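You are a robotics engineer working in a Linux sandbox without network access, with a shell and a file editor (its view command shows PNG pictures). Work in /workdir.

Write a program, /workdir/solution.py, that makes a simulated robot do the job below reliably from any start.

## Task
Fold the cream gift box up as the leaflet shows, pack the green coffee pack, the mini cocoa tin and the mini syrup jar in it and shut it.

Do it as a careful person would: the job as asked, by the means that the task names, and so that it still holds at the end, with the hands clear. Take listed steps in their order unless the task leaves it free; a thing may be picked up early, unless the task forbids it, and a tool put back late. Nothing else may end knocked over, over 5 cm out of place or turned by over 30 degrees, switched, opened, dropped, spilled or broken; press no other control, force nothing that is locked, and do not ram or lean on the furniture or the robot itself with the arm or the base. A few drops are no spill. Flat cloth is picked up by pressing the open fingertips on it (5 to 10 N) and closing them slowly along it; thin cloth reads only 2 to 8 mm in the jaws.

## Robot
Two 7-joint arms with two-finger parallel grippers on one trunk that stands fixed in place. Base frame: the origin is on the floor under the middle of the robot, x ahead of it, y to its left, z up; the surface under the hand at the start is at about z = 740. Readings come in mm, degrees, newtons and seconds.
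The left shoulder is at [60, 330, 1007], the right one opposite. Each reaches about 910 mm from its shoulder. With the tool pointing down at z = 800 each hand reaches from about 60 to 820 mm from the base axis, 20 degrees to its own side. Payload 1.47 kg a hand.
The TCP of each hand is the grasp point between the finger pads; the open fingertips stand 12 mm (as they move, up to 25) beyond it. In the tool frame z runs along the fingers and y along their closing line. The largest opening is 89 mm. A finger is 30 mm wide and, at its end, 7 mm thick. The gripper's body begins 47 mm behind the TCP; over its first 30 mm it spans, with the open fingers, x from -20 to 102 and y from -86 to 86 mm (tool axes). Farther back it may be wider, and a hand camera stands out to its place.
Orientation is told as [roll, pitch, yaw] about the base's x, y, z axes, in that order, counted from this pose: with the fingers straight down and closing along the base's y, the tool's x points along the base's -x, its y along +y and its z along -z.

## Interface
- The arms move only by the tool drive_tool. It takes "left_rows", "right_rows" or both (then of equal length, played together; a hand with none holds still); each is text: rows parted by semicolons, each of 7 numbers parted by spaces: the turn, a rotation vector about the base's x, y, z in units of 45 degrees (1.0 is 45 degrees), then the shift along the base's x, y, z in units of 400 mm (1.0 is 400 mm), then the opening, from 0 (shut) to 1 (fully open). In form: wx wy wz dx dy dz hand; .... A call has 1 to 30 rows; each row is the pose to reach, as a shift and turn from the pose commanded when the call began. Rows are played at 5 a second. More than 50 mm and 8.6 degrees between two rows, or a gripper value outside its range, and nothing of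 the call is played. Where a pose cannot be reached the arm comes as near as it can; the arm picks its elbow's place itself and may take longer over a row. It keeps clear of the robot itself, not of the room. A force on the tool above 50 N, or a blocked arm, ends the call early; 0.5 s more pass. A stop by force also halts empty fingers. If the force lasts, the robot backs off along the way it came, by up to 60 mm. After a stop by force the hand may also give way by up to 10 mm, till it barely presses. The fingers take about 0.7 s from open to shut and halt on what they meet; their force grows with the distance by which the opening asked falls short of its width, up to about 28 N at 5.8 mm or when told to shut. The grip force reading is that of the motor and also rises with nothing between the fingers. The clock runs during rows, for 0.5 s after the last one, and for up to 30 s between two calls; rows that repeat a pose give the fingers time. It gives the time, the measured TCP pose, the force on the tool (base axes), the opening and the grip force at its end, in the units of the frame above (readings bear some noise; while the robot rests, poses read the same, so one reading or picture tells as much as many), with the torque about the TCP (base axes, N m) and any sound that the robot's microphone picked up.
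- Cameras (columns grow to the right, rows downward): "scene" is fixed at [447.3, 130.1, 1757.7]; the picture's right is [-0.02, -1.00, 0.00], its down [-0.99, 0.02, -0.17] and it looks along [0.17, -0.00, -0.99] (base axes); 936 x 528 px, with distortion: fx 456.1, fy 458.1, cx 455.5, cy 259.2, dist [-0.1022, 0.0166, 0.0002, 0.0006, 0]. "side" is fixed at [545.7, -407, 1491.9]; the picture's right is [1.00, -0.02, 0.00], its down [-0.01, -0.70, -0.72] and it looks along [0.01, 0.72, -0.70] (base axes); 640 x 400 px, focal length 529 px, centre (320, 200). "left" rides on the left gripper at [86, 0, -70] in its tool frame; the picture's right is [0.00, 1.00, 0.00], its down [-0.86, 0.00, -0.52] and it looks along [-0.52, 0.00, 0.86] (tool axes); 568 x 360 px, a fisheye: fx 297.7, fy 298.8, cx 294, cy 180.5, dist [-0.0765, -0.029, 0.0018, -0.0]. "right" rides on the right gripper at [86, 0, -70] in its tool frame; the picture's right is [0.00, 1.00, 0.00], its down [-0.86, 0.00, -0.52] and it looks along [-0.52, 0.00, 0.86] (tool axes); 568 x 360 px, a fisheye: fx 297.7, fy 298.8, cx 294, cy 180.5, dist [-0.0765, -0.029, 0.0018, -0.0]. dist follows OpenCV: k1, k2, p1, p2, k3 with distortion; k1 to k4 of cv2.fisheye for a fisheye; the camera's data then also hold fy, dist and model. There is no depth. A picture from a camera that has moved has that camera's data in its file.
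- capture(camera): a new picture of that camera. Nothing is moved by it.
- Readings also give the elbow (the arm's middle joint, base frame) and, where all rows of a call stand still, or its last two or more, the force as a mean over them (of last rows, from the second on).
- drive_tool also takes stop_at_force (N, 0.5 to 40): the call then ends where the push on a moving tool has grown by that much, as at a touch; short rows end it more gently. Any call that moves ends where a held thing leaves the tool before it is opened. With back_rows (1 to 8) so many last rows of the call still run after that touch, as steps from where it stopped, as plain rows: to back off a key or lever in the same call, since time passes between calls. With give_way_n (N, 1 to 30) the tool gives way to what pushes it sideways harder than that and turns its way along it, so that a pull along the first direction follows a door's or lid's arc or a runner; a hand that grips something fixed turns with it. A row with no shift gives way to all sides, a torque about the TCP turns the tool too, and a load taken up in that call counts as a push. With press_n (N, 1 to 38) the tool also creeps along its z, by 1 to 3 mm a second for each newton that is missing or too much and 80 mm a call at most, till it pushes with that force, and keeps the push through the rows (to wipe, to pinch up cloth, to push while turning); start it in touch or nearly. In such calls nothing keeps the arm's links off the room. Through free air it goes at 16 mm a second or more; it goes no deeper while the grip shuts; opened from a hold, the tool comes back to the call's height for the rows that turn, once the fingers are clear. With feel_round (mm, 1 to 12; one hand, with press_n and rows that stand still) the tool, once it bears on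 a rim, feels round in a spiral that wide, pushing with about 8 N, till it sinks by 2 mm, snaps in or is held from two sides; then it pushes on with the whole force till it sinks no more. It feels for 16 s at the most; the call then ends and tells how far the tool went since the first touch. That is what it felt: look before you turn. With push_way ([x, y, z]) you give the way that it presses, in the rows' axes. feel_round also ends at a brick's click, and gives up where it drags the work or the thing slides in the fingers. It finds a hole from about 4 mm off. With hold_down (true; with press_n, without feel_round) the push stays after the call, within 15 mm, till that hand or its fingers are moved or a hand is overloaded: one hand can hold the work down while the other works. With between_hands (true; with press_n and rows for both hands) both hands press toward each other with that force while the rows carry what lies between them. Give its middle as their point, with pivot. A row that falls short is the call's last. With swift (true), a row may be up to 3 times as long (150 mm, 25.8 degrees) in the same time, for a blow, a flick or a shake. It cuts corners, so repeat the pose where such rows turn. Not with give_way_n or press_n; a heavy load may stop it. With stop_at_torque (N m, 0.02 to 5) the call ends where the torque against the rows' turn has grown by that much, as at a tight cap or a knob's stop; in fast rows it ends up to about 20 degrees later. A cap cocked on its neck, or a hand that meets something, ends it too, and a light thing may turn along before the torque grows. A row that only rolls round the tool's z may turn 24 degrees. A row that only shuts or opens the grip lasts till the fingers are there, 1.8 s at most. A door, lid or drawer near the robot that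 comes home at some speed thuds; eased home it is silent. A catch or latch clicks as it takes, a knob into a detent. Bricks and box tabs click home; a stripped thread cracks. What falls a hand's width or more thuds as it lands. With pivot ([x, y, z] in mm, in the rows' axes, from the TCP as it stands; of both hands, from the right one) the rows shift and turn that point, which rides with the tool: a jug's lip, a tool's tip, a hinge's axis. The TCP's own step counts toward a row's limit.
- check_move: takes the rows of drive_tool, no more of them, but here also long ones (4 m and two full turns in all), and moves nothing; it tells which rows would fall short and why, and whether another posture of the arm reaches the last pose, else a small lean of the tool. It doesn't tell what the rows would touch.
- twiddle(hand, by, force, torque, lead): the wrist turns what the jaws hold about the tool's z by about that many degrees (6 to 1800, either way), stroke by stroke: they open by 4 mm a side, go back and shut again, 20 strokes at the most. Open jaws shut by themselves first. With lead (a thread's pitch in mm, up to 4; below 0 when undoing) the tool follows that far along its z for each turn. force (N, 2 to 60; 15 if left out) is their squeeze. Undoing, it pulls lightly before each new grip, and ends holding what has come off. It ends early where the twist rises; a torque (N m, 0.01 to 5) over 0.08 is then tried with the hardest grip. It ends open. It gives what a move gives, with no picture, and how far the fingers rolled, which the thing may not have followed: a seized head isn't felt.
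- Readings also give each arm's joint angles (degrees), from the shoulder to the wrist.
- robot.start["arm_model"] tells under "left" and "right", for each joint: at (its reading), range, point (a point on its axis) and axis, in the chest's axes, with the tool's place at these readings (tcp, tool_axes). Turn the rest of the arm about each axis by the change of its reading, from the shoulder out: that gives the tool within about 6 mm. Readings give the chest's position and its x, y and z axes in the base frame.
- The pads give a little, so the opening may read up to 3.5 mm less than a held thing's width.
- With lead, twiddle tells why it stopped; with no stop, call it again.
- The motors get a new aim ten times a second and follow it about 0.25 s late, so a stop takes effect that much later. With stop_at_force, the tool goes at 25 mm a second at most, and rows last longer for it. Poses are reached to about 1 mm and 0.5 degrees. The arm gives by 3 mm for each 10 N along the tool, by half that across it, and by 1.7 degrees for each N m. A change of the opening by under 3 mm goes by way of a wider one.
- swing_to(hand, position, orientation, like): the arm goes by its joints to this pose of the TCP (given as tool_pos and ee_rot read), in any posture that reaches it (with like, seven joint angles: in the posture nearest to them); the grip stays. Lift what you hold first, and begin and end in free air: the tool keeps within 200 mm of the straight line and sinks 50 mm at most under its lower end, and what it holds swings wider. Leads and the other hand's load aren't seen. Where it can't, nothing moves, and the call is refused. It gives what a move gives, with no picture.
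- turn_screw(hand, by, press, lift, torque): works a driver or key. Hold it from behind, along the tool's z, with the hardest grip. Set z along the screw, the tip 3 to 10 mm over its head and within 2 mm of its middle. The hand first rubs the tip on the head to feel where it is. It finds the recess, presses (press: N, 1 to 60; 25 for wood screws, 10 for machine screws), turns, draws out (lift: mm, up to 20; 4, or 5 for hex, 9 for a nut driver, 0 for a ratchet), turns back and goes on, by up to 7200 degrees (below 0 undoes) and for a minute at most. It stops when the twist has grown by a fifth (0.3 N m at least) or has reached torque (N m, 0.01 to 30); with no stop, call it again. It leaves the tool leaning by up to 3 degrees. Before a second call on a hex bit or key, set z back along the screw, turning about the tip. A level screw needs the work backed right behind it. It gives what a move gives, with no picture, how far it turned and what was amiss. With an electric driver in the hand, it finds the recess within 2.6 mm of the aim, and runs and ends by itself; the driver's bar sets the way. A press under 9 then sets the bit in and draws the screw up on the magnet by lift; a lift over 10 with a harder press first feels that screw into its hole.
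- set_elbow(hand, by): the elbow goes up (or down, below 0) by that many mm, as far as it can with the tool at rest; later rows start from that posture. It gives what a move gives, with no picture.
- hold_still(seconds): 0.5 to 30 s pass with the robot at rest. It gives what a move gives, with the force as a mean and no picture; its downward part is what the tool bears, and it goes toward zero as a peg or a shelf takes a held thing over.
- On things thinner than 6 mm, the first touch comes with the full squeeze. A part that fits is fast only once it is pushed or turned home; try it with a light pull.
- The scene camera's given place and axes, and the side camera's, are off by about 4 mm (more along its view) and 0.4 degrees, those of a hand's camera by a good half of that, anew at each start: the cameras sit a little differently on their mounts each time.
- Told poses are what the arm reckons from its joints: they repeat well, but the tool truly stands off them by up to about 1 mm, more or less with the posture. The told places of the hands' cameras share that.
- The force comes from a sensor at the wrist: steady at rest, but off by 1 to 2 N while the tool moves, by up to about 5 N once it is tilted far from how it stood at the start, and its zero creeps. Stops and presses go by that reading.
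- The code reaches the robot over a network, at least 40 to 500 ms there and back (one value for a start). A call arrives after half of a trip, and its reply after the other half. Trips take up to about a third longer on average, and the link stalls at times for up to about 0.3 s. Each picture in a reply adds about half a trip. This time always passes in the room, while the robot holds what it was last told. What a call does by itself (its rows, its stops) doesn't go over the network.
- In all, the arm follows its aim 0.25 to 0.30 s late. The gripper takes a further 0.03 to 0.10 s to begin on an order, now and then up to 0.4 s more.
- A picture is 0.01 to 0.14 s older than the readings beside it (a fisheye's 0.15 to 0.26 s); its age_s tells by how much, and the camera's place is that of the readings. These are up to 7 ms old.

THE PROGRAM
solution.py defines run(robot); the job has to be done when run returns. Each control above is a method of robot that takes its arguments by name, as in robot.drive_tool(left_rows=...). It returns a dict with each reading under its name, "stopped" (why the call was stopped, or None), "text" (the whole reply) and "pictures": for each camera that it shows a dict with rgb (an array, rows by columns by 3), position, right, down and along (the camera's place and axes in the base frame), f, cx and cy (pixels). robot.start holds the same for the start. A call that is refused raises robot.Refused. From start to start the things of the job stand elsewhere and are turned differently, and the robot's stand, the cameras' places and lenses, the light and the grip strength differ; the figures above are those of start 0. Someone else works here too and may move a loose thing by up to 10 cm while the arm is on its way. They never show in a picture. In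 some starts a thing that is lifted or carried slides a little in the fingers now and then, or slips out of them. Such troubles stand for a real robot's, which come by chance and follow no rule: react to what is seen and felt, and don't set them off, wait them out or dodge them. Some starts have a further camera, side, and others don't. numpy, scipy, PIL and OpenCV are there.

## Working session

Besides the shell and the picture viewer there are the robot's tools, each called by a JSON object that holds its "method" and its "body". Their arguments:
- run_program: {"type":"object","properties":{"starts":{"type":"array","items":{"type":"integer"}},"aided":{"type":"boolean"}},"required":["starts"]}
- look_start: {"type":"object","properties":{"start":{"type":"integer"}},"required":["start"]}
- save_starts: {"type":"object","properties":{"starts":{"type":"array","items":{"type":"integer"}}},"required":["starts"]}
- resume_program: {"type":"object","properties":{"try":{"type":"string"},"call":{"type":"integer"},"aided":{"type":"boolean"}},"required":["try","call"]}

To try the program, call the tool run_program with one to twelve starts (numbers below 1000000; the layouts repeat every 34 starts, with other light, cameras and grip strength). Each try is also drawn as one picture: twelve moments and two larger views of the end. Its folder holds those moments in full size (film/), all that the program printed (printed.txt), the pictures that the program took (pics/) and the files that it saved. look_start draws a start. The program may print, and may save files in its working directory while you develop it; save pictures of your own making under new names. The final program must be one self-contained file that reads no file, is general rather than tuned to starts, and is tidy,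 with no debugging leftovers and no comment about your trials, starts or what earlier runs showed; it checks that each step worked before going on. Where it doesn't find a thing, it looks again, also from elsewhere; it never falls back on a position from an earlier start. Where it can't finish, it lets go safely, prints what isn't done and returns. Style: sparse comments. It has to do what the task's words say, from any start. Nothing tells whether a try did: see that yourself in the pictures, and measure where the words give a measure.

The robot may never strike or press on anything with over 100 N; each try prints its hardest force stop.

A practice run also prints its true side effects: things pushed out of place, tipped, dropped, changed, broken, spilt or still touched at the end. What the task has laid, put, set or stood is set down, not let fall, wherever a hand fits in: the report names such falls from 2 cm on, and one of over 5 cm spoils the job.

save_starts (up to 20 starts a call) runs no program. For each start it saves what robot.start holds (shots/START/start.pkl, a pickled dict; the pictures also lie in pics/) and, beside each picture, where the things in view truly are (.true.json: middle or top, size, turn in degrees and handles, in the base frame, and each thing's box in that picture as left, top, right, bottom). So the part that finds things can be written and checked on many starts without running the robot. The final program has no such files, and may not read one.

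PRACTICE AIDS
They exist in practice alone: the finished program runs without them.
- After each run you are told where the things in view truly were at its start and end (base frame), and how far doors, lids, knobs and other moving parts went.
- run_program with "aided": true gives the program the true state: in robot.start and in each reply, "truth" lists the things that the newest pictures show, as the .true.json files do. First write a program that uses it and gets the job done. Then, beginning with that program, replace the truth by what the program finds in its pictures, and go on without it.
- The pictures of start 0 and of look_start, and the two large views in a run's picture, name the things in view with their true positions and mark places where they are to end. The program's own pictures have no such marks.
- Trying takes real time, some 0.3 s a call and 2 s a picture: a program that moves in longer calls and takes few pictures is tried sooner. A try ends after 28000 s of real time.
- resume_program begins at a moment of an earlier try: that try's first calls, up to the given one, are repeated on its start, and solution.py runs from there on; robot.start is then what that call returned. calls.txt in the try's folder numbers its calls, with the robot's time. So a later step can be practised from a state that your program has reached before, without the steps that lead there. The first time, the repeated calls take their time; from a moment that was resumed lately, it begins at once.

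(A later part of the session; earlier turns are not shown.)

```bash
cd /workdir && cat dev/folding.py
```

```text
def stand_off(R, normal):
    """How far the shut fingers stand out from their tip's middle along a direction."""
    return max(normal @ R @ p for x in (-1, 1) for y in (-1, 1) for p in ([15 * x, 6 * y, 0], [8 * x, 13 * y, -10]))


def hold_front(site, h):
    """Sees to it that this hand holds the front wall upright, and gives its pose."""
    rig = site.rig
    if not rig.holder('front wall'):
        bring_home(site)
    if rig.holder('front wall') != h:
        box, side = site.box, SIDE[h]
        astride = front_grip(box, 60 * side, side, 24, lean=7)
        rig.enter(h, [backed(astride, 70), astride], later=[tipped(box, astride, 32), leaned(box, astride, 58), astride])
        rig.go(h, astride, step=25, touch=15)
        rig.take(h, 'front wall', 1.2, 5)
        rig.release(OTHER[h], 24, 90)
    return rig.cmd[h]


def raise_back(site):
    """Creases the back wall's hinge by tipping the base up, then bends that wall well past upright."""
    grip = hold_front(site, 'right')
    rig, box = site.rig, site.box

    def push(angle, r, below=0):
        return box.at([HALF_DEPTH + r * cos(angle), 40, r * sin(angle) - below], rot(X, -35) @ tool(-Z, X), 0, tip(0, -15))

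    def pushes(*steps):
        return [push(*step) for step in steps]

    pin = pin_path(box, 73, 50, rot(Y, 22) @ rot(X, -28) @ tool(-Z, X))
    rig.perform('left', ('left', pin, 25, lambda: rig.press('left', 30)),
                ('right', [tipped(box, grip, a) for a in (*range(10, 91, 10), 80, 70, 60, 50, 40)], 18, lambda: note(rig, 'tipped', 'right')),
                ('left', [pin[-1], shifted(pin[-1], 6 * Z)], 8),
                ('left', [backed(pin[-1], 65), push(50, 240)], 40),
                ('right', [tipped(box, grip, a) for a in (30, 20, 10, 0)], 18),
                ('left', pushes((38, 220), (35, 208, 20), *[(a, 196, 22) for a in (40, 50, 60, 70)]), 20),
                ('right', [leaned(box, grip, 70)], 20),
                ('left', pushes((80, 196, 22), (90, 196, 30)), 20),
                ('right', [leaned(box, grip, 45)], 20),
                ('left', pushes((98, 150), (105, 115), (115, 110)), 20),
                ('left', pushes((125, 110), (135, 110), (143, 110), (148, 110)), 8, lambda: note(rig, 'pushed', 'left')),
                ('left', pushes((130, 110), (115, 110), (100, 110), (85, 110), (80, 150), (75, 196), (75, 230)), 20),
                ('right', [grip], 20))
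    site.loose.add('lid')
    site.confirm('back', 68, 52)
    shift = home_of(site).o - box.o
    if np.linalg.norm(shift) > 25:
        rig.park('left')
        rig.move('right', shift, step=15)
        site.place(Frame(box.o + shift, box.R))


def ear_sweep(box, side, end, wall_angle):
    """The shut fingertips push an ear of the front (end -1) or back (end 1) wall round its hinge."""
    hinge = np.array([end * HALF_DEPTH, side * EAR_HINGE, CARD / 2])
    up = np.array([end * cos(wall_angle), 0, sin(wall_angle)])
    inward = np.array([-end * sin(wall_angle), 0, cos(wall_angle)])
    path = []
    for a in (*range(-20, 141, 20), 155):
        along, normal = cos(a) * side * Y + sin(a) * inward, cos(a) * inward - sin(a) * side * Y
        toward = np.interp(a, [60, 140], [0, 20]) * (end > 0)
        R = leaning(side, rot(Z, .7 * side * toward) @ (-side * Y), 45, toward)
        u, v, w = hinge + 20 * up + 30 * along - (stand_off(R, normal) + CARD / 2) * normal
        path.append(box.at([u, v, max(w, lowest(R, 0) + 4)], R, 0))
    return path


def fold_side(site, side):
    """Turns both ears of one side in, then tips the base to get under the side wall and raises that."""
    h, other = HAND[side], HAND[-side]
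    grip = hold_front(site, other)
    site.locate()
    rig, box = site.rig, site.box

    def at(u, v, w, lean=45, point=None):
        return box.at([u, side * v, w], leaning(side, -side * Y, lean), 0, point)

    def under(v, w, lean=45):
        return at(-22, v, w, lean, tip(0, 15))

    rear, front = ear_sweep(box, side, 1, site.angles['back']), ear_sweep(box, side, -1, 90)
    rise = [under(HALF_WIDTH + r * cos(a), r * sin(a), lean)
            for a, r, lean in ((22, 97, 45), (34, 96, 45), (47, 96, 42), (60, 97, 36), (74, 97, 30), (88, 97, 25))]
    rig.perform(h, (h, [at(95, 175, 65), *rear], 14, lambda: note(rig, 'rear', h)),
                (h, [*rear[-2:3:-1], at(0, 160, 40), at(-75, 160, 40)], 25),
                (h, front, 14, lambda: note(rig, 'front', h)),
                (h, [*front[-2:3:-1], at(-25, 170, 45), under(220, 55), under(218, 26)], 25),
                (other, [tipped(box, grip, 16), tipped(box, grip, 32)], 18),
                (h, [under(190, 26)], 15),
                (other, [leaned(box, grip, 58)], 10),
                (h, rise, 14, lambda: note(rig, 'risen', h)),
                (h, [*rise[-2:1:-1], under(185, 70, 40), under(185, 110, 35)], 25),
                (other, [grip], 20))
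    site.shape({h + ' front ear': 83, h + ' back ear': 76})
    site.confirm(h + ' wall', 36, 18)


def draw_down(site, h, floor, rest, forward=0.):
    """Moves a pinch down, free of sideways load, until the fingertips are this low or the push is high."""
    rig, R = site.rig, site.box.R
    for _ in range(18):
        f = R.T @ (rig.force(h) - rest)
        if rig.point(h, tip(0))[2] < TABLE + floor or f[2] > 41:
            break
        rig.move(h, R @ [f[0] / 5 - forward, np.clip(f[1] / 2, -2, 2), -5 if f[2] < 22 else -2.5], step=3)
    rig.bear(h, 5, rest)


def take_ears(site):
    """The right hand pinches both ears of its side and draws the back one down, which sets its wall upright."""
    hold_front(site, 'left')
    rig = site.rig

    def at(u, w, gap, v=EAR_HINGE):
        return site.box.at([u, -v, w], leaning(-1, -X, 0, 9), gap)

    for attempt in range(3):
        site.locate()
        rig.enter('right', [at(7, 80, 30, 96), at(7, 26, 30), at(0, 0, 0)])
        rig.go('right', at(7, 28.5, 30, 96), step=20, touch=15)
        rest = rig.force('right')
        rig.go('right', at(7, 28.5, 10), step=4)
        rig.take('right', 'pair of ears', 1.5, 6.5)
        draw_down(site, 'right', 9, rest, 1)
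        note(rig, 'ears', 'right')
        front, ears = (site.box.into(rig.point(h, tip(0))) for h in HANDS)
        site.place(site.box.sub([front[0] + HALF_DEPTH, ears[1] + EAR_HINGE, 0]))
        if site.gauge('back', 86) > 82:
            rig.release('left', 24, 90)
            return site.confirm('front', 90, 80)
        rig.release('right', 30, 70)
        site.gauge('back', 68)
        site.gauge('left wall', 30)
    raise Trouble('the back wall could not be drawn upright')


def by_wall(box, side, v, w, gap, lean=0, point=None, u=-4, yaw=0):
    return box.at([u, side * v, w], leaning(side, rot(Z, side * yaw) @ -X, lean, 8), gap, point)


def roll_from_flat(box, side, yaw):
    """The shut fingers stand the side flap up and open as they push its inner wall over. They end astride the wall."""
    def heel(v, w, lean, yaw):
        return by_wall(box, side, v, w, 0, lean, tip(0, 15 * sin(yaw), -side * 14 * cos(yaw)) - 10 * Z, -12, yaw)

    def inner(v, w, lean, gap, u=-12, yaw=0):
        return by_wall(box, side, v, w, gap, lean, tip(gap, 0, -side * (gap / 2 + 3)), u, yaw)

    rise = [heel(HALF_WIDTH + r * cos(a), r * sin(a), lean, yaw * min(1, 1.4 - a / 100)) for a, r, lean in
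            ((14, 130, 20), (18, 102, 24), (30, 98, 30), (45, 96, 34), (60, 96, 32), (75, 96, 28), (88, 96, 25))]
    over = [inner(90 - r * sin(a) + 5 * cos(a), 54 + r * cos(a), lean, gap, yaw=yaw * max(60 - a, 0) / 140)
            for a, r, lean, gap in ((20, 38, 20, 10), (40, 35, 15, 20), (60, 31, 10, 28), (80, 28, 5, 36))]
    return rise + over + [inner(63, 54, 0, 36), *[inner(63, w, 0, 36, -4) for w in (42, 30, 18)]]


def roll_from_sprung(box, side, lean):
    """The same for a flap that has sprung open again: the outer finger stands it up."""
    def outer(v, w, lean, gap, u=-12):
        return by_wall(box, side, v, w, gap, lean, tip(gap, 0, side * gap / 2), u)

    rise = [outer(v, w, lean, 26 / sin(lean)) for v, w in ((190, 85), (158, 24), (130, 26), (116, 32), (106, 38), (96, 40))]
    return rise + [outer(96, 38, 10, 40), outer(97, 30, 0, 31, -4), outer(97, 18, 0, 31, -4)]


def flatten_rim(site, side):
    """Rolls the ends of the shut fingers over the rim of a flap that has sprung open, to crease it fully."""
    steps = ((175, 90, 45), (150, 36, 50), (134, 46, 50), (118, 53, 50), (104, 57, 48), (94, 57, 45), (91, 55, 30),
             (90, 53, 15), (89, 48.5, 0), (88.5, 47, -6), (92, 58, 0), (120, 75, 10), (120, 110, 10))
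    paths = [[by_wall(site.box, side, v, w, 0, share * lean, yaw=90) for v, w, lean in steps] for share in (1, .8)]
    site.rig.go(HAND[side], *site.rig.enter(HAND[side], *paths).path, step=6, turn=5)


def roll_over(site, side):
    """Stands a side wall up, rolls its inner wall over the ears and presses the tabs into their slots."""
    rig, box, h = site.rig, site.box, HAND[side]
    at, clicks, sprung = functools.partial(by_wall, box, side), rig.clicks, h + ' rim' in site.angles
    if sprung:
        flatten_rim(site, side)
        paths = [roll_from_sprung(box, side, lean) for lean in (28, 22)]
    else:
        paths = [roll_from_flat(box, side, yaw) for yaw in (70, 0, 90)]
    path = rig.enter(h, *paths, later=[at(89, 100, 0)]).path
    rig.go(h, *path[:-8], step=14)
    site.loose.add(h + ' wall')
    site.shape({h + ' ' + part: angle for part, angle in SPRUNG.items()})
    rig.go(h, *path[-8:], step=8)
    note(rig, 'down', h)
    rest = rig.force(h)
    rig.go(h, *[at(EAR_HINGE - .25 * (gap - 10), 18, gap) for gap in (28, 28, 20, 20, 14, 14, 10, 10)], step=4)
    if sprung:
        # Worked creases no longer drive the tabs in; it takes a long, firm stroke.
        rig.go(h, at(EAR_HINGE, 18, 12), at(EAR_HINGE, 42, 12), step=6)
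    if rig.grip(h, 0 if sprung else 6.3) < 11.5:
        note(rig, 'squeezed', h)
        draw_down(site, h, 11 if sprung else 13, rest)
    note(rig, 'drawn', h)
    rig.grip(h, 16)
    rig.go(h, at(89, 16, 30), at(89, 66, 30), step=15)
    rig.grip(h, 0)
    note(rig, 'let go', h)
    rest = rig.force(h)
    rig.go(h, at(89, 60, 0), step=10)
    if rig.feel(h, -Z, 3, 8, 2):
        rig.bear(h, 20 if rig.clicks > clicks else 28, rest)
    note(rig, 'rim at %.1f' % (rig.point(h, tip(0))[2] - TABLE), h)
    rig.go(h, at(89, 64, 0), at(89, 100, 0), step=15)
    if rig.clicks == clicks:
        raise Trouble('the tabs of the %s wall did not click home' % h)
    site.loose.discard(h + ' wall')
    site.shape({h + ' ' + part: angle for part, angle in LOCKED.items()})
    site.locked.add(h)


def side_grip(box, side, gap=0.):
    return box.at([-12, side * EAR_HINGE, 38], leaning(side, -X, 0, 16), gap)


def hold_side(site, side, later=()):
    rig, h = site.rig, HAND[side]
    astride = side_grip(site.box, side, 28)
    rig.enter(h, [backed(astride, 50), astride, *later])
    rig.go(h, astride, step=25, touch=15)
    rig.take(h, 'side wall', 8, 11.5)
    rig.move(h, -3 * Z)


def set_straight(site, free=()):
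    """Finds the box. If it has been moved from its place, a hand slides it back by a side wall."""
    rig, home = site.rig, site.home
    site.locate(free)
    turn = wrap(home.yaw - site.box.yaw)
    if site.angles.get('lid', 0) > 15 or np.linalg.norm(site.box.o - home.o) < 25 and abs(turn) < 8:
        return
    rig.park(*HANDS)
    site.locate(HANDS)
    frames = [site.box] + route(site, home, turn)[0]
    slides = {side: [shifted(side_grip(frame, side), -2 * Z) for frame in frames] for side in HAND}
    side = max(HAND, key=lambda side: rig.choose(HAND[side], [[backed(slides[side][0], 50)] + slides[side]]).score)
    hold_side(site, side, slides[side])
    rig.go(HAND[side], *slides[side], step=12, turn=4)
    site.place(home)
    rig.release(HAND[side], 24, 60)
    rig.park(HAND[side])
    site.locate(HANDS)


def lock_left(site):
    if 'left' not in site.locked:
        site.shape({'back': min(site.angles['back'], 68)})
        take_ears(site)
        roll_over(site, 1)


def lock_right(site):
    rig = site.rig
    if 'right' not in site.locked:
        site.locate()
        hold_side(site, 1)
        if rig.holder('pair of ears'):
            rig.release('right', 30, 90)
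        site.loose.discard('front')
        site.shape({'front': 84, 'back': 85})
        site.locate()
        roll_over(site, -1)
        rig.release('left', 28, 70)
    site.home = Frame.flat(*site.box.o[:2], 0)
    rig.park('right')
```

```bash
cd /workdir && cat tmp/regauge.py; cat mon.sh; cat rs.sh; cat mk.sh; sed -n 150,200p runs/103_start245/calls.txt
```

```text
from over import *
import re,os
def picmap(run):
    calls=[int(l.split()[0].rstrip(':.')) for l in open(f'/workdir/runs/{run}/calls.txt') if 'capture' in l]
    pics=sorted(os.path.basename(p)[:-4] for p in glob.glob(f'/workdir/runs/{run}/pics/*.png') if '/000_' not in p)
    assert len(calls)==len(pics),(len(calls),len(pics))
    return dict(zip(calls,pics))
class R: pass
def f(run):
    pm=picmap(run); out=[]; site=None; B=0
    for l in open(f'/workdir/runs/{run}/log.txt'):
        c=re.search(r' c(\d+) ',l); c=c and int(c.group(1))
        if l.startswith('==') and c:
            d=state(run,c); site=S.Site(R()); site.box=S.Frame(d['box'][0],np.array(d['box'][1])); site.angles=dict(d['angles']); site.loose=d['loose']
        m=re.match(r'locate \[ *(\S+) +(\S+) *\] (\S+) share (\S+)/(\S+)',l)
        if m and max(float(m.group(4)),float(m.group(5)))>.15: site.box=S.Frame.flat(*map(float,m.groups()[:3]))
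        m=re.match(r'gauge (.*) (\d+) \((\d+)/(\d+)\)',l)
        if m:
            name=m.group(1); old=int(m.group(2)); k={'front':'F','back':'B','left wall':'Lo','right wall':'Ro','left wing':'Lw','right wing':'Rw'}[name]
            usual={'F':90 if old>75 else 54,'B':86 if old>75 else 68,'Lo':36,'Ro':36}.get(k,92)
            if k=='B' and 'front' in site.angles: site.angles['front']=90
            if k[-1]=='o': h=name.split()[0]; site.angles.update({h+' front ear':83,h+' back ear':76})
            site.look=lambda cam:view(run,pm[c-(cam=='scene')],d['mounts']); S.note=lambda rig,t:setattr(rig,'t',t)
            a=site.gauge(name,usual); t=re.search(r' %s=(-?\d+)'%k,l)
            out.append('%s %d>%.0f%s/%s'%(k,old,a,site.rig.t.split()[-1],t.group(1) if t else '?'))
    return run[4:]+' '+'  '.join(out)
if __name__=='__main__':
    import multiprocessing as mp
    with mp.Pool(2) as p:
        for r in p.imap(f,[os.path.basename(d) for a in sys.argv[1:] for d in sorted(glob.glob('/workdir/runs/%s*'%a))]): print(r)
#!/bin/bash
# ./mon.sh RUNDIR name... : montage of pics/NAME.png into tmp/a.png
cd /workdir/runs/$1; shift; python3 - "$@" <<'P'
import cv2,sys,numpy as np,os
ims=[]
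for n in sys.argv[1:]:
    f=[k for k in (n+'.png','pics/'+n+'.png','film/'+n+'.png') if os.path.exists(k)]
    if not f: continue
    i=cv2.imread(f[0])
    if i.shape[0]==360: i=i[::-1,::-1]
    if i.shape[0]==528: i=i[100:400,230:710]
    i=cv2.resize(i,(512,320)).copy(); cv2.putText(i,n,(5,20),0,.7,(0,255,255),2); ims.append(i)
c=2 if len(ims)<=4 else 3
while len(ims)%c: ims.append(ims[0]*0)
cv2.imwrite('/workdir/tmp/a.png',np.vstack([np.hstack(ims[k:k+c]) for k in range(0,len(ims),c)]))
P
#!/bin/bash
# ./rs.sh RUNDIR CALL ['last step' | -]   ('-': body of test(site,rig) from stdin)
cd /workdir; ./mk.sh base
echo "STATE='$(base64 -w0 runs/$1/state_$2.pkl)'" >> solution.py
if [ "$3" = - ]; then cat > tmp/run.txt; cat tmp/run.txt >> solution.py; cat >> solution.py <<'Q'
def run(robot):
    site,_=load_state(robot,STATE); test(site,site.rig)
Q
else [ -n "$3" ] && echo "LAST='$3'" >> solution.py
cat >> solution.py <<'Q'
def run(robot):
    global FIRST
    site,FIRST=load_state(robot,STATE)
    try: work(site)
    except Done: pass
Q
fi; python3 -m py_compile solution.py
#!/bin/bash
# dev build: ./mk.sh ['last step'] ; ./rs.sh for resumes
cd /workdir; cat dev/core.py dev/eyes.py dev/site.py dev/opening.py dev/folding.py dev/packing.py dev/closing.py dev/main.py dev/shim.py > solution.py
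[ "$1" = base ] && exit
[ -n "$1" ] && echo "LAST='$1'" >> solution.py
cat >> solution.py <<'Q'
def run(robot):
    try: work(Site(Rig(Spy(robot))))
    except Done: pass
Q
python3 -m py_compile solution.py
150 300.6 s drive_tool
151 301.6 s capture
152 302.4 s capture
153 303.7 s capture
154 304.4 s capture
155 305.6 s capture
156 308.1 s drive_tool
157 310.6 s swing_to
158 312.6 s drive_tool
159 313.1 s capture
160 313.9 s capture
161 318.3 s drive_tool
162 320.5 s drive_tool
163 321.9 s drive_tool
164 323.3 s drive_tool
165 325.0 s drive_tool
166 328.8 s drive_tool
167 329.2 s capture
168 330.0 s capture
169 331.3 s capture
170 332.2 s capture
171 333.4 s capture
172 338.1 s drive_tool
173 338.6 s capture
174 339.4 s capture
175 343.9 s drive_tool
176 346.4 s drive_tool
177 347.9 s drive_tool
178 349.3 s drive_tool
179 350.9 s drive_tool
180 354.2 s drive_tool
```

```bash
cd /workdir && python3 - <<'P'
import cv2,numpy as np
d='runs/103_start245/pics/'
def sc(n):
    i=cv2.imread(d+n+'.png'); return cv2.resize(i[120:360,380:700],(640,480),interpolation=cv2.INTER_CUBIC)
def lf(n):
    i=cv2.imread(d+n+'.png'); return cv2.resize(i,(757,480))
rows=[np.hstack([sc('118_scene'),lf('119_left')]),np.hstack([sc('125_scene'),lf('126_left')])]
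cv2.imwrite('tmp/a.png',np.vstack(rows))
P
cat dev/eyes.py; cat tmp/over.py
```

```text
# The blank, in the frame of its base: x toward the lid, y to the left. Hinges lie at half the card's thickness.
CARD, HALF_DEPTH, HALF_WIDTH, HEIGHT = 2.6, 51.4, 93.2, 51.1
EAR_HINGE, LID, WING_HINGE = 90., 99.7, 82.


def mirrored(half):
    return half + [(x, -y) for x, y in half[::-1]]


def panels():
    """Name, parent, hinge point, hinge axis and outline of each panel of the flat blank."""
    top = HALF_DEPTH + HEIGHT
    yield 'base', None, (0, 0), X, mirrored([(-52, 93.2), (52, 93.2)])
    yield 'front', 'base', (-HALF_DEPTH, 0), Y, mirrored([(-91, 3), (-94, 8), (-102, 11), (-102, 91), (-51, 91)])
    yield 'back', 'base', (HALF_DEPTH, 0), -Y, mirrored([(51, 90), (top, 90)])
    yield 'lid', 'back', (top, 0), -Y, mirrored([(top, 82), (top + LID, 82)])
    yield 'tuck', 'lid', (top + LID, 0), -Y, mirrored([(202, 77), (227, 77), (237, 74.3), (244.3, 67), (247, 57)])
    for side, hand in HAND.items():
        for name, parent, hinge, outline in (
                ('front ear', 'front', EAR_HINGE, [(-54, 90), (-54, 138), (-85, 138), (-99, 114), (-100, 90)]),
                ('back ear', 'back', EAR_HINGE, [(54, 90), (54, 138), (85, 138), (99, 114), (100, 90)]),
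                ('wall', 'base', HALF_WIDTH, [(-52.5, 93), (-52.5, 144.3), (52.5, 144.3), (52.5, 93)]),
                ('rim', hand + ' wall', 144.3, [(-52, 144), (-49, 151.1), (49, 151.1), (52, 144)]),
                ('inner wall', hand + ' rim', 151.1, [(-49, 151), (-46, 201.5), (46, 201.5), (49, 151)]),
                ('wing', 'lid', WING_HINGE, [(106, 82), (110, 95), (120, 105), (150, 124), (181, 124), (196, 82)])):
            yield hand + ' ' + name, parent, (0, side * hinge), side * X, [(x, side * y) for x, y in outline]


def card_shape(angles, loose=()):
    """The faces of the box with its creases at these angles, each with whether it hangs on no loose crease."""
    placed, firm, faces = {None: WORLD}, {None: True}, []
    for name, parent, hinge, axis, outline in panels():
        hinge, turn = np.array([*hinge, CARD / 2]), rot(axis, angles.get(name, 0))
        placed[name], firm[name] = placed[parent].sub(hinge - turn @ hinge, turn), firm[parent] and name not in loose
        faces += [(placed[name].out([(x, y, z) for x, y in outline]), firm[name]) for z in (0, CARD)]
    return faces


def prism(outline, height):
    low, high = (np.array([(x, y, z) for x, y in outline], float) for z in (0, height))
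    sides = [np.array([low[k - 1], low[k], high[k], high[k - 1]]) for k in range(len(low))]
    return [(face, True) for face in [low, high] + sides]


def ring(face, step):
    """Points along the edges of a face, and the way each edge runs."""
    points, ways = [], []
    for a, b in zip(face, np.roll(face, -1, 0)):
        n = int(np.linalg.norm(b - a) / step) + 1
        points += [a + (b - a) * (k + .5) / n for k in range(n)]
        ways += [unit(b - a)] * n
    return np.array(points), np.array(ways)


def yellowness(rgb):
    """Low on the blue table and higher on everything that lies on it, in light and shade alike."""
    level = np.log(rgb + 6)
    return (level[..., 0] + level[..., 1]) / 2 - level[..., 2]


class View:
    """A picture. The mount is the camera's error: a shift (mm) and a turn (degrees) in its own axes."""

    def __init__(self, picture, mount):
        self.data, self.mount = picture, mount
        self.rgb = picture['rgb'].astype(np.float32)
        self.told = Frame(picture['position'], np.stack([picture[k] for k in ('right', 'down', 'along')], 1))

    def pixels(self, points):
        camera = self.told.sub(self.mount[:3], Rotation.from_rotvec(np.radians(self.mount[3:])).as_matrix())
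        x, y, z = np.moveaxis(camera.into(points), -1, 0)
        k = self.data.get('dist', np.zeros(5))
        off = np.hypot(x, y) + 1e-9
        if self.data.get('model') == 'fisheye':
            r = np.minimum(np.arctan2(off, z), 1.3)
            gain = r * np.polyval([*k[3::-1], 1], r * r) / off
            x, y = x * gain, y * gain
        else:
            z = np.maximum(z, off / 1.7)
            x, y, r2 = x / z, y / z, (off / z) ** 2
            gain = np.polyval([k[4], k[1], k[0], 1], r2)
            x, y = (x * gain + 2 * k[2] * x * y + k[3] * (r2 + 2 * x * x), y * gain + 2 * k[3] * x * y + k[2] * (r2 + 2 * y * y))
        f = self.data['f']
        return np.stack([f * x + self.data['cx'], self.data.get('fy', f) * y + self.data['cy']], -1)

    def read(self, pixels, image=None):
        """The values at a two-dimensional array of pixels; NaN outside the picture."""
        image = self.rgb if image is None else image
        return cv2.remap(image, pixels.astype(np.float32), None, cv2.INTER_LINEAR, borderValue=(np.nan,) * 4)

    def cover(self, faces, frame):
        mask = np.zeros(self.rgb.shape[:2], np.uint8)
        for face, _ in faces:
            corners = np.concatenate([np.linspace(a, b, 5)[:-1] for a, b in zip(face, np.roll(face, -1, 0))])
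            cv2.fillPoly(mask, [(self.pixels(frame.out(corners)) * 16).astype(np.int32)], 1, shift=4)
        return mask.astype(np.float32)

    def contour(self, faces, frame):
        """The points of the trusted faces that lie on the silhouette, their pixels and the outward normals there."""
        points, ways = (np.concatenate(k) for k in zip(*[ring(face, 6) for face, sure in faces if sure]))
        at = self.pixels(frame.out(points))
        way = self.pixels(frame.out(points + ways)) - at
        normal = way[:, ::-1] * [1, -1] / (np.linalg.norm(way, axis=1, keepdims=True) + 1e-9)
        covered = self.read(at[:, None] + normal[:, None] * np.array([-3, -1.2, 1.2, 3])[:, None], self.cover(faces, frame))
        behind, ahead = covered[:, :2].mean(1), covered[:, 2:].mean(1)
        keep = np.abs(behind - ahead) > .85
        return points[keep], at[keep], (normal * np.sign(behind - ahead)[:, None])[keep]

    def edges(self, faces, frame, reach):
        """Where the silhouette's points truly meet the table, within reach (mm); and how many were looked for."""
        points, at, normal = self.contour(faces, frame)
        if not len(points):
            return points, at, normal, 0
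        n = int(reach * self.data['f'] / np.linalg.norm(self.told.o - frame.o)) + 2
        steps = np.arange(-n - 4, n + 5)
        rgb = self.read(at[:, None] + normal[:, None] * steps[:, None])
        yellow = ndimage.uniform_filter1d(np.nan_to_num(yellowness(rgb), nan=9), 3)
        inside, outside = yellow[:, 1:-7], yellow[:, 7:-1]
        table = np.percentile(outside.min(1), 25)
        fall = np.where((outside < table + .25) & (inside < 3), np.minimum(inside - outside, .5), 0)
        linear = np.nan_to_num(rgb[..., :2].mean(-1) - np.exp(table) * rgb[..., 2])
        slope = np.maximum(linear[:, 3:-5] - linear[:, 5:-3], 0) * (fall > .22)
        best = np.argmax(fall * (1 + slope / (slope.max(1, keepdims=True) + 1)) - .1 * np.abs(steps[4:-4]) / n, 1)
        weight = slope ** 2 * (np.abs(np.arange(2 * n + 1) - best[:, None]) <= 2)
        found = weight.sum(1) > 0
        shift = weight @ steps[4:-4] / (weight.sum(1) + 1e-9)
        return points[found], (at + normal * shift[:, None])[found], normal[found], len(points)


def met(views, faces, frame):
    """How many points of the silhouette lie on edges that only the trusted faces account for."""
    hits = 0
    for view in views:
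        points, at, normal, _ = view.edges(faces, frame, 3)
        if len(points):
            pixels, others = view.pixels(frame.out(points)), view.cover([face for face in faces if not face[1]], frame)
            own = view.read((pixels - 2 * normal)[None], others)[0] < .5
            hits += (own & (np.abs(((pixels - at) * normal).sum(1)) < 1.5)).sum()
    return hits


def fit(views, faces, frame, reach=12., calibrate=False):
    """Lays a shape's silhouette on the pictures. Gives its frame and the share of the silhouette that was met."""
    mounts = list({id(view.mount): view.mount for view in views}.values()) if calibrate else []
    doubt = np.tile([3, 3, 3, .3, .3, .3], len(mounts))
    for far in (reach, reach / 2, 3, 2):
        seen = [view.edges(faces, frame, far) for view in views]

        def misses(x):
            for mount, value in zip(mounts, x[3:].reshape(-1, 6)):
                mount[:] = value
            pose = Frame.flat(*x[:3])
            return np.concatenate([((view.pixels(pose.out(points)) - at) * normal).sum(1)
                                   for view, (points, at, normal, _) in zip(views, seen)])

        def cost(x):
            e = misses(x) / (.5 + far / 6)
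            return np.r_[np.sign(e) * np.sqrt(np.log1p(e * e)), (x[:3] - start[:3]) / 4, 2 * x[3:] / doubt]

        start = np.concatenate([frame.o[:2], [frame.yaw], *mounts])
        x = optimize.least_squares(cost, start, max_nfev=15).x
        frame, e = Frame.flat(*x[:3]), misses(x)
    return frame, (np.abs(e) < 1.5).sum() / max(sum(k[3] for k in seen), 1)


class Chart:
    """A picture redrawn on a level plane: rows run along x, columns along y."""
    CELL = 3.
    CORNER = np.array([120., -420.])
    POINTS = CORNER + CELL * np.moveaxis(np.mgrid[:380, :380], 0, -1)

    def __init__(self, view, height=0.):
        self.view = view
        self.pixels = view.pixels(np.dstack([self.POINTS, np.full(self.POINTS.shape[:2], TABLE + height)]))
        self.rgb = view.read(self.pixels, cv2.GaussianBlur(view.rgb, (0, 0), .7))
        yellow, red = yellowness(self.rgb), np.log((self.rgb[..., 0] + 6) / (self.rgb[..., 1] + 6))
        lit = np.where(self.rgb.max(-1) > 25, yellow, np.nan)[70:260, 130:330]
        table = yellow < np.nanpercentile(lit, 8) + .1
        self.yellow, self.red = yellow - np.median(yellow[table]), red - np.median(red[table])
        self.blue = self.yellow < .14

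    def edges(self):
        """The blue table's front, right and left edge."""
        blue = ndimage.binary_opening(self.blue, iterations=3)
        rows, columns = (np.flatnonzero(blue.sum(axis) > 25) for axis in (1, 0))
        return (*self.POINTS[rows[0], columns[0]] - self.CELL / 2, self.POINTS[0, columns[-1], 1])

    def within(self, front, right, left, depth):
        x, y = np.moveaxis(self.POINTS, -1, 0)
        return (x > front) & (x < front + depth) & (y > right) & (y < left)

    def cover(self, faces, frame):
        return self.view.read(self.pixels, self.view.cover(faces, frame)) > .5

    def shadow(self, faces, frame, margin=4):
        return ndimage.binary_dilation(self.cover(faces, frame), iterations=margin)

    def leaflet(self, front, right, left):
        """The middle of the leaflet's foot, with x running away from it."""
        sheet = [(np.array(mirrored([(0, 212), (65, 212)])) @ [[1, 0, 1.85], [0, 1, 0]], True)]
        allowed = self.within(front + 300, right + 150, left - 150, 300)
        return self.search(sheet, np.array([front + 440, (left + right) / 2]), range(-30, 31, 2), allowed).sub([-4, 0, 0])

    def spot(self, item, allowed):
        """Where the most of an item's colour lies amid blue, if there is enough of it."""
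        colour = ndimage.uniform_filter((item.colour(self.yellow, self.red) & allowed).astype(float), 13)
        blue = self.blue.astype(float)
        around = (ndimage.uniform_filter(blue, 37) * 37 ** 2 - ndimage.uniform_filter(blue, 25) * 25 ** 2) / (37 ** 2 - 25 ** 2)
        score = ndimage.gaussian_filter(colour, 3) * (around > .3)
        return self.POINTS[np.unravel_index(score.argmax(), score.shape)] if score.max() > item.share else None

    def tint(self, item, card):
        """Where an item's colour shows amid card, if there is enough of it. What is dark counts a little too."""
        level = np.log(self.rgb.mean(-1) + 6)
        yellow, red, level = (k - np.nanmedian(k[card]) for k in (self.yellow, self.red, level))
        colour = item.colour(yellow + .45, red + .28) & card
        return np.where(card, colour - .4 * level, 0) if colour.sum() > 20 else None

    def search(self, faces, near, yaws, allowed, image=None):
        """The frame at which a shape's silhouette best parts something from the table, or an image's high from its low."""
        image = np.nan_to_num(np.clip(self.yellow - .25, -.2, .2) if image is None else image).astype(np.float32)
        cell, best = np.round((near - self.CORNER) / self.CELL).astype(int), (-np.inf, None)
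        half = int(max(np.abs(face).max() for face, _ in faces) * 1.25 / self.CELL) + 6
        patch = np.dstack([self.POINTS[tuple(cell)] + self.CELL * np.moveaxis(np.mgrid[-half:half + 1, -half:half + 1], 0, -1),
                           np.full((2 * half + 1,) * 2, TABLE)])
        padded, pixels = np.pad(image, half), self.view.pixels(patch)
        for yaw in yaws:
            mask = np.nan_to_num(self.view.read(pixels, self.view.cover(faces, Frame.flat(*self.POINTS[tuple(cell)], yaw))))
            score = cv2.matchTemplate(padded, mask - cv2.GaussianBlur(mask, (0, 0), 4), cv2.TM_CCORR) * allowed
            if score.max() > best[0]:
                best = score.max(), Frame.flat(*self.POINTS[np.unravel_index(score.argmax(), score.shape)], yaw)
        return best[1]


class Item:
    """Something to pack: its size, its place in the box and its colour against the table's."""

    def __init__(self, name, size, slot, share, colour):
        self.name, self.size, self.slot, self.share, self.colour = name, size, slot, share, colour
        self.round = size[0] == size[1]
        self.radius = size[0] / 2 if self.round else np.hypot(*size[:2]) / 2
        self.frame, self.packed, self.dropped, self.sightings = None, False, False, []
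        corners = [(cos(a), sin(a)) for a in range(0, 360, 20)] if self.round else [(1, 1), (-1, 1), (-1, -1), (1, -1)]
        self.faces = prism(np.array(corners) * size[:2] / 2, size[2])


def goods():
    return [Item('coffee pack', (75, 42, 32), (4, -46), .3, lambda yellow, red: (yellow > .2) & (red < .2 * yellow)),
            Item('cocoa tin', (44, 44, 37), (22, 8), .07, lambda yellow, red: (red > .4) & (red > .8 * yellow)),
            Item('syrup jar', (40, 40, 40), (-15, 43), .12, lambda yellow, red: (yellow > .68) & (red < .58 * yellow))]
import sys,json,pickle,glob,cv2,numpy as np,importlib.util,tempfile
_f=tempfile.mktemp('.py'); open(_f,'w').write(''.join(open('/workdir/dev/%s.py'%k).read() for k in 'core eyes site opening folding packing closing main'.split()))
_s=importlib.util.spec_from_file_location('S',_f); S=importlib.util.module_from_spec(_s); _s.loader.exec_module(S); np.set_printoptions(precision=1,suppress=True,linewidth=200); S.note=lambda *a:None
def view(run,name,mounts):
    d=json.load(open(f'/workdir/runs/{run}/pics/{name}.json')); d['rgb']=cv2.imread(f'/workdir/runs/{run}/pics/{name}.png')[...,::-1].copy()
    return S.View(d,np.array(mounts[name.split('_')[1]]))
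def state(run,n): return pickle.load(open(f'/workdir/runs/{run}/state_{n}.pkl','rb'))
def draw(v,shapes,box,crop=None,k=2):
    im=cv2.resize(np.clip(v.rgb*1.4,0,255).astype(np.uint8)[...,::-1].copy(),None,fx=k,fy=k,interpolation=cv2.INTER_CUBIC)
    for faces,col in shapes:
        for f,sure in faces:
            if sure:
                P=np.concatenate([np.linspace(a,b,5)[:-1] for a,b in zip(f,np.roll(f,-1,0))])
                cv2.polylines(im,[((v.pixels(box.out(P))+.5)*k).astype(np.int32)],True,col,1)
    if v.rgb.shape[0]==528:
        c=(v.pixels(box.o)*k).astype(int); im=im[max(c[1]-90*k,0):c[1]+60*k,max(c[0]-120*k,0):c[0]+120*k]
    else: im=im[::-1,::-1]
    return cv2.resize(im,(760,480))
```

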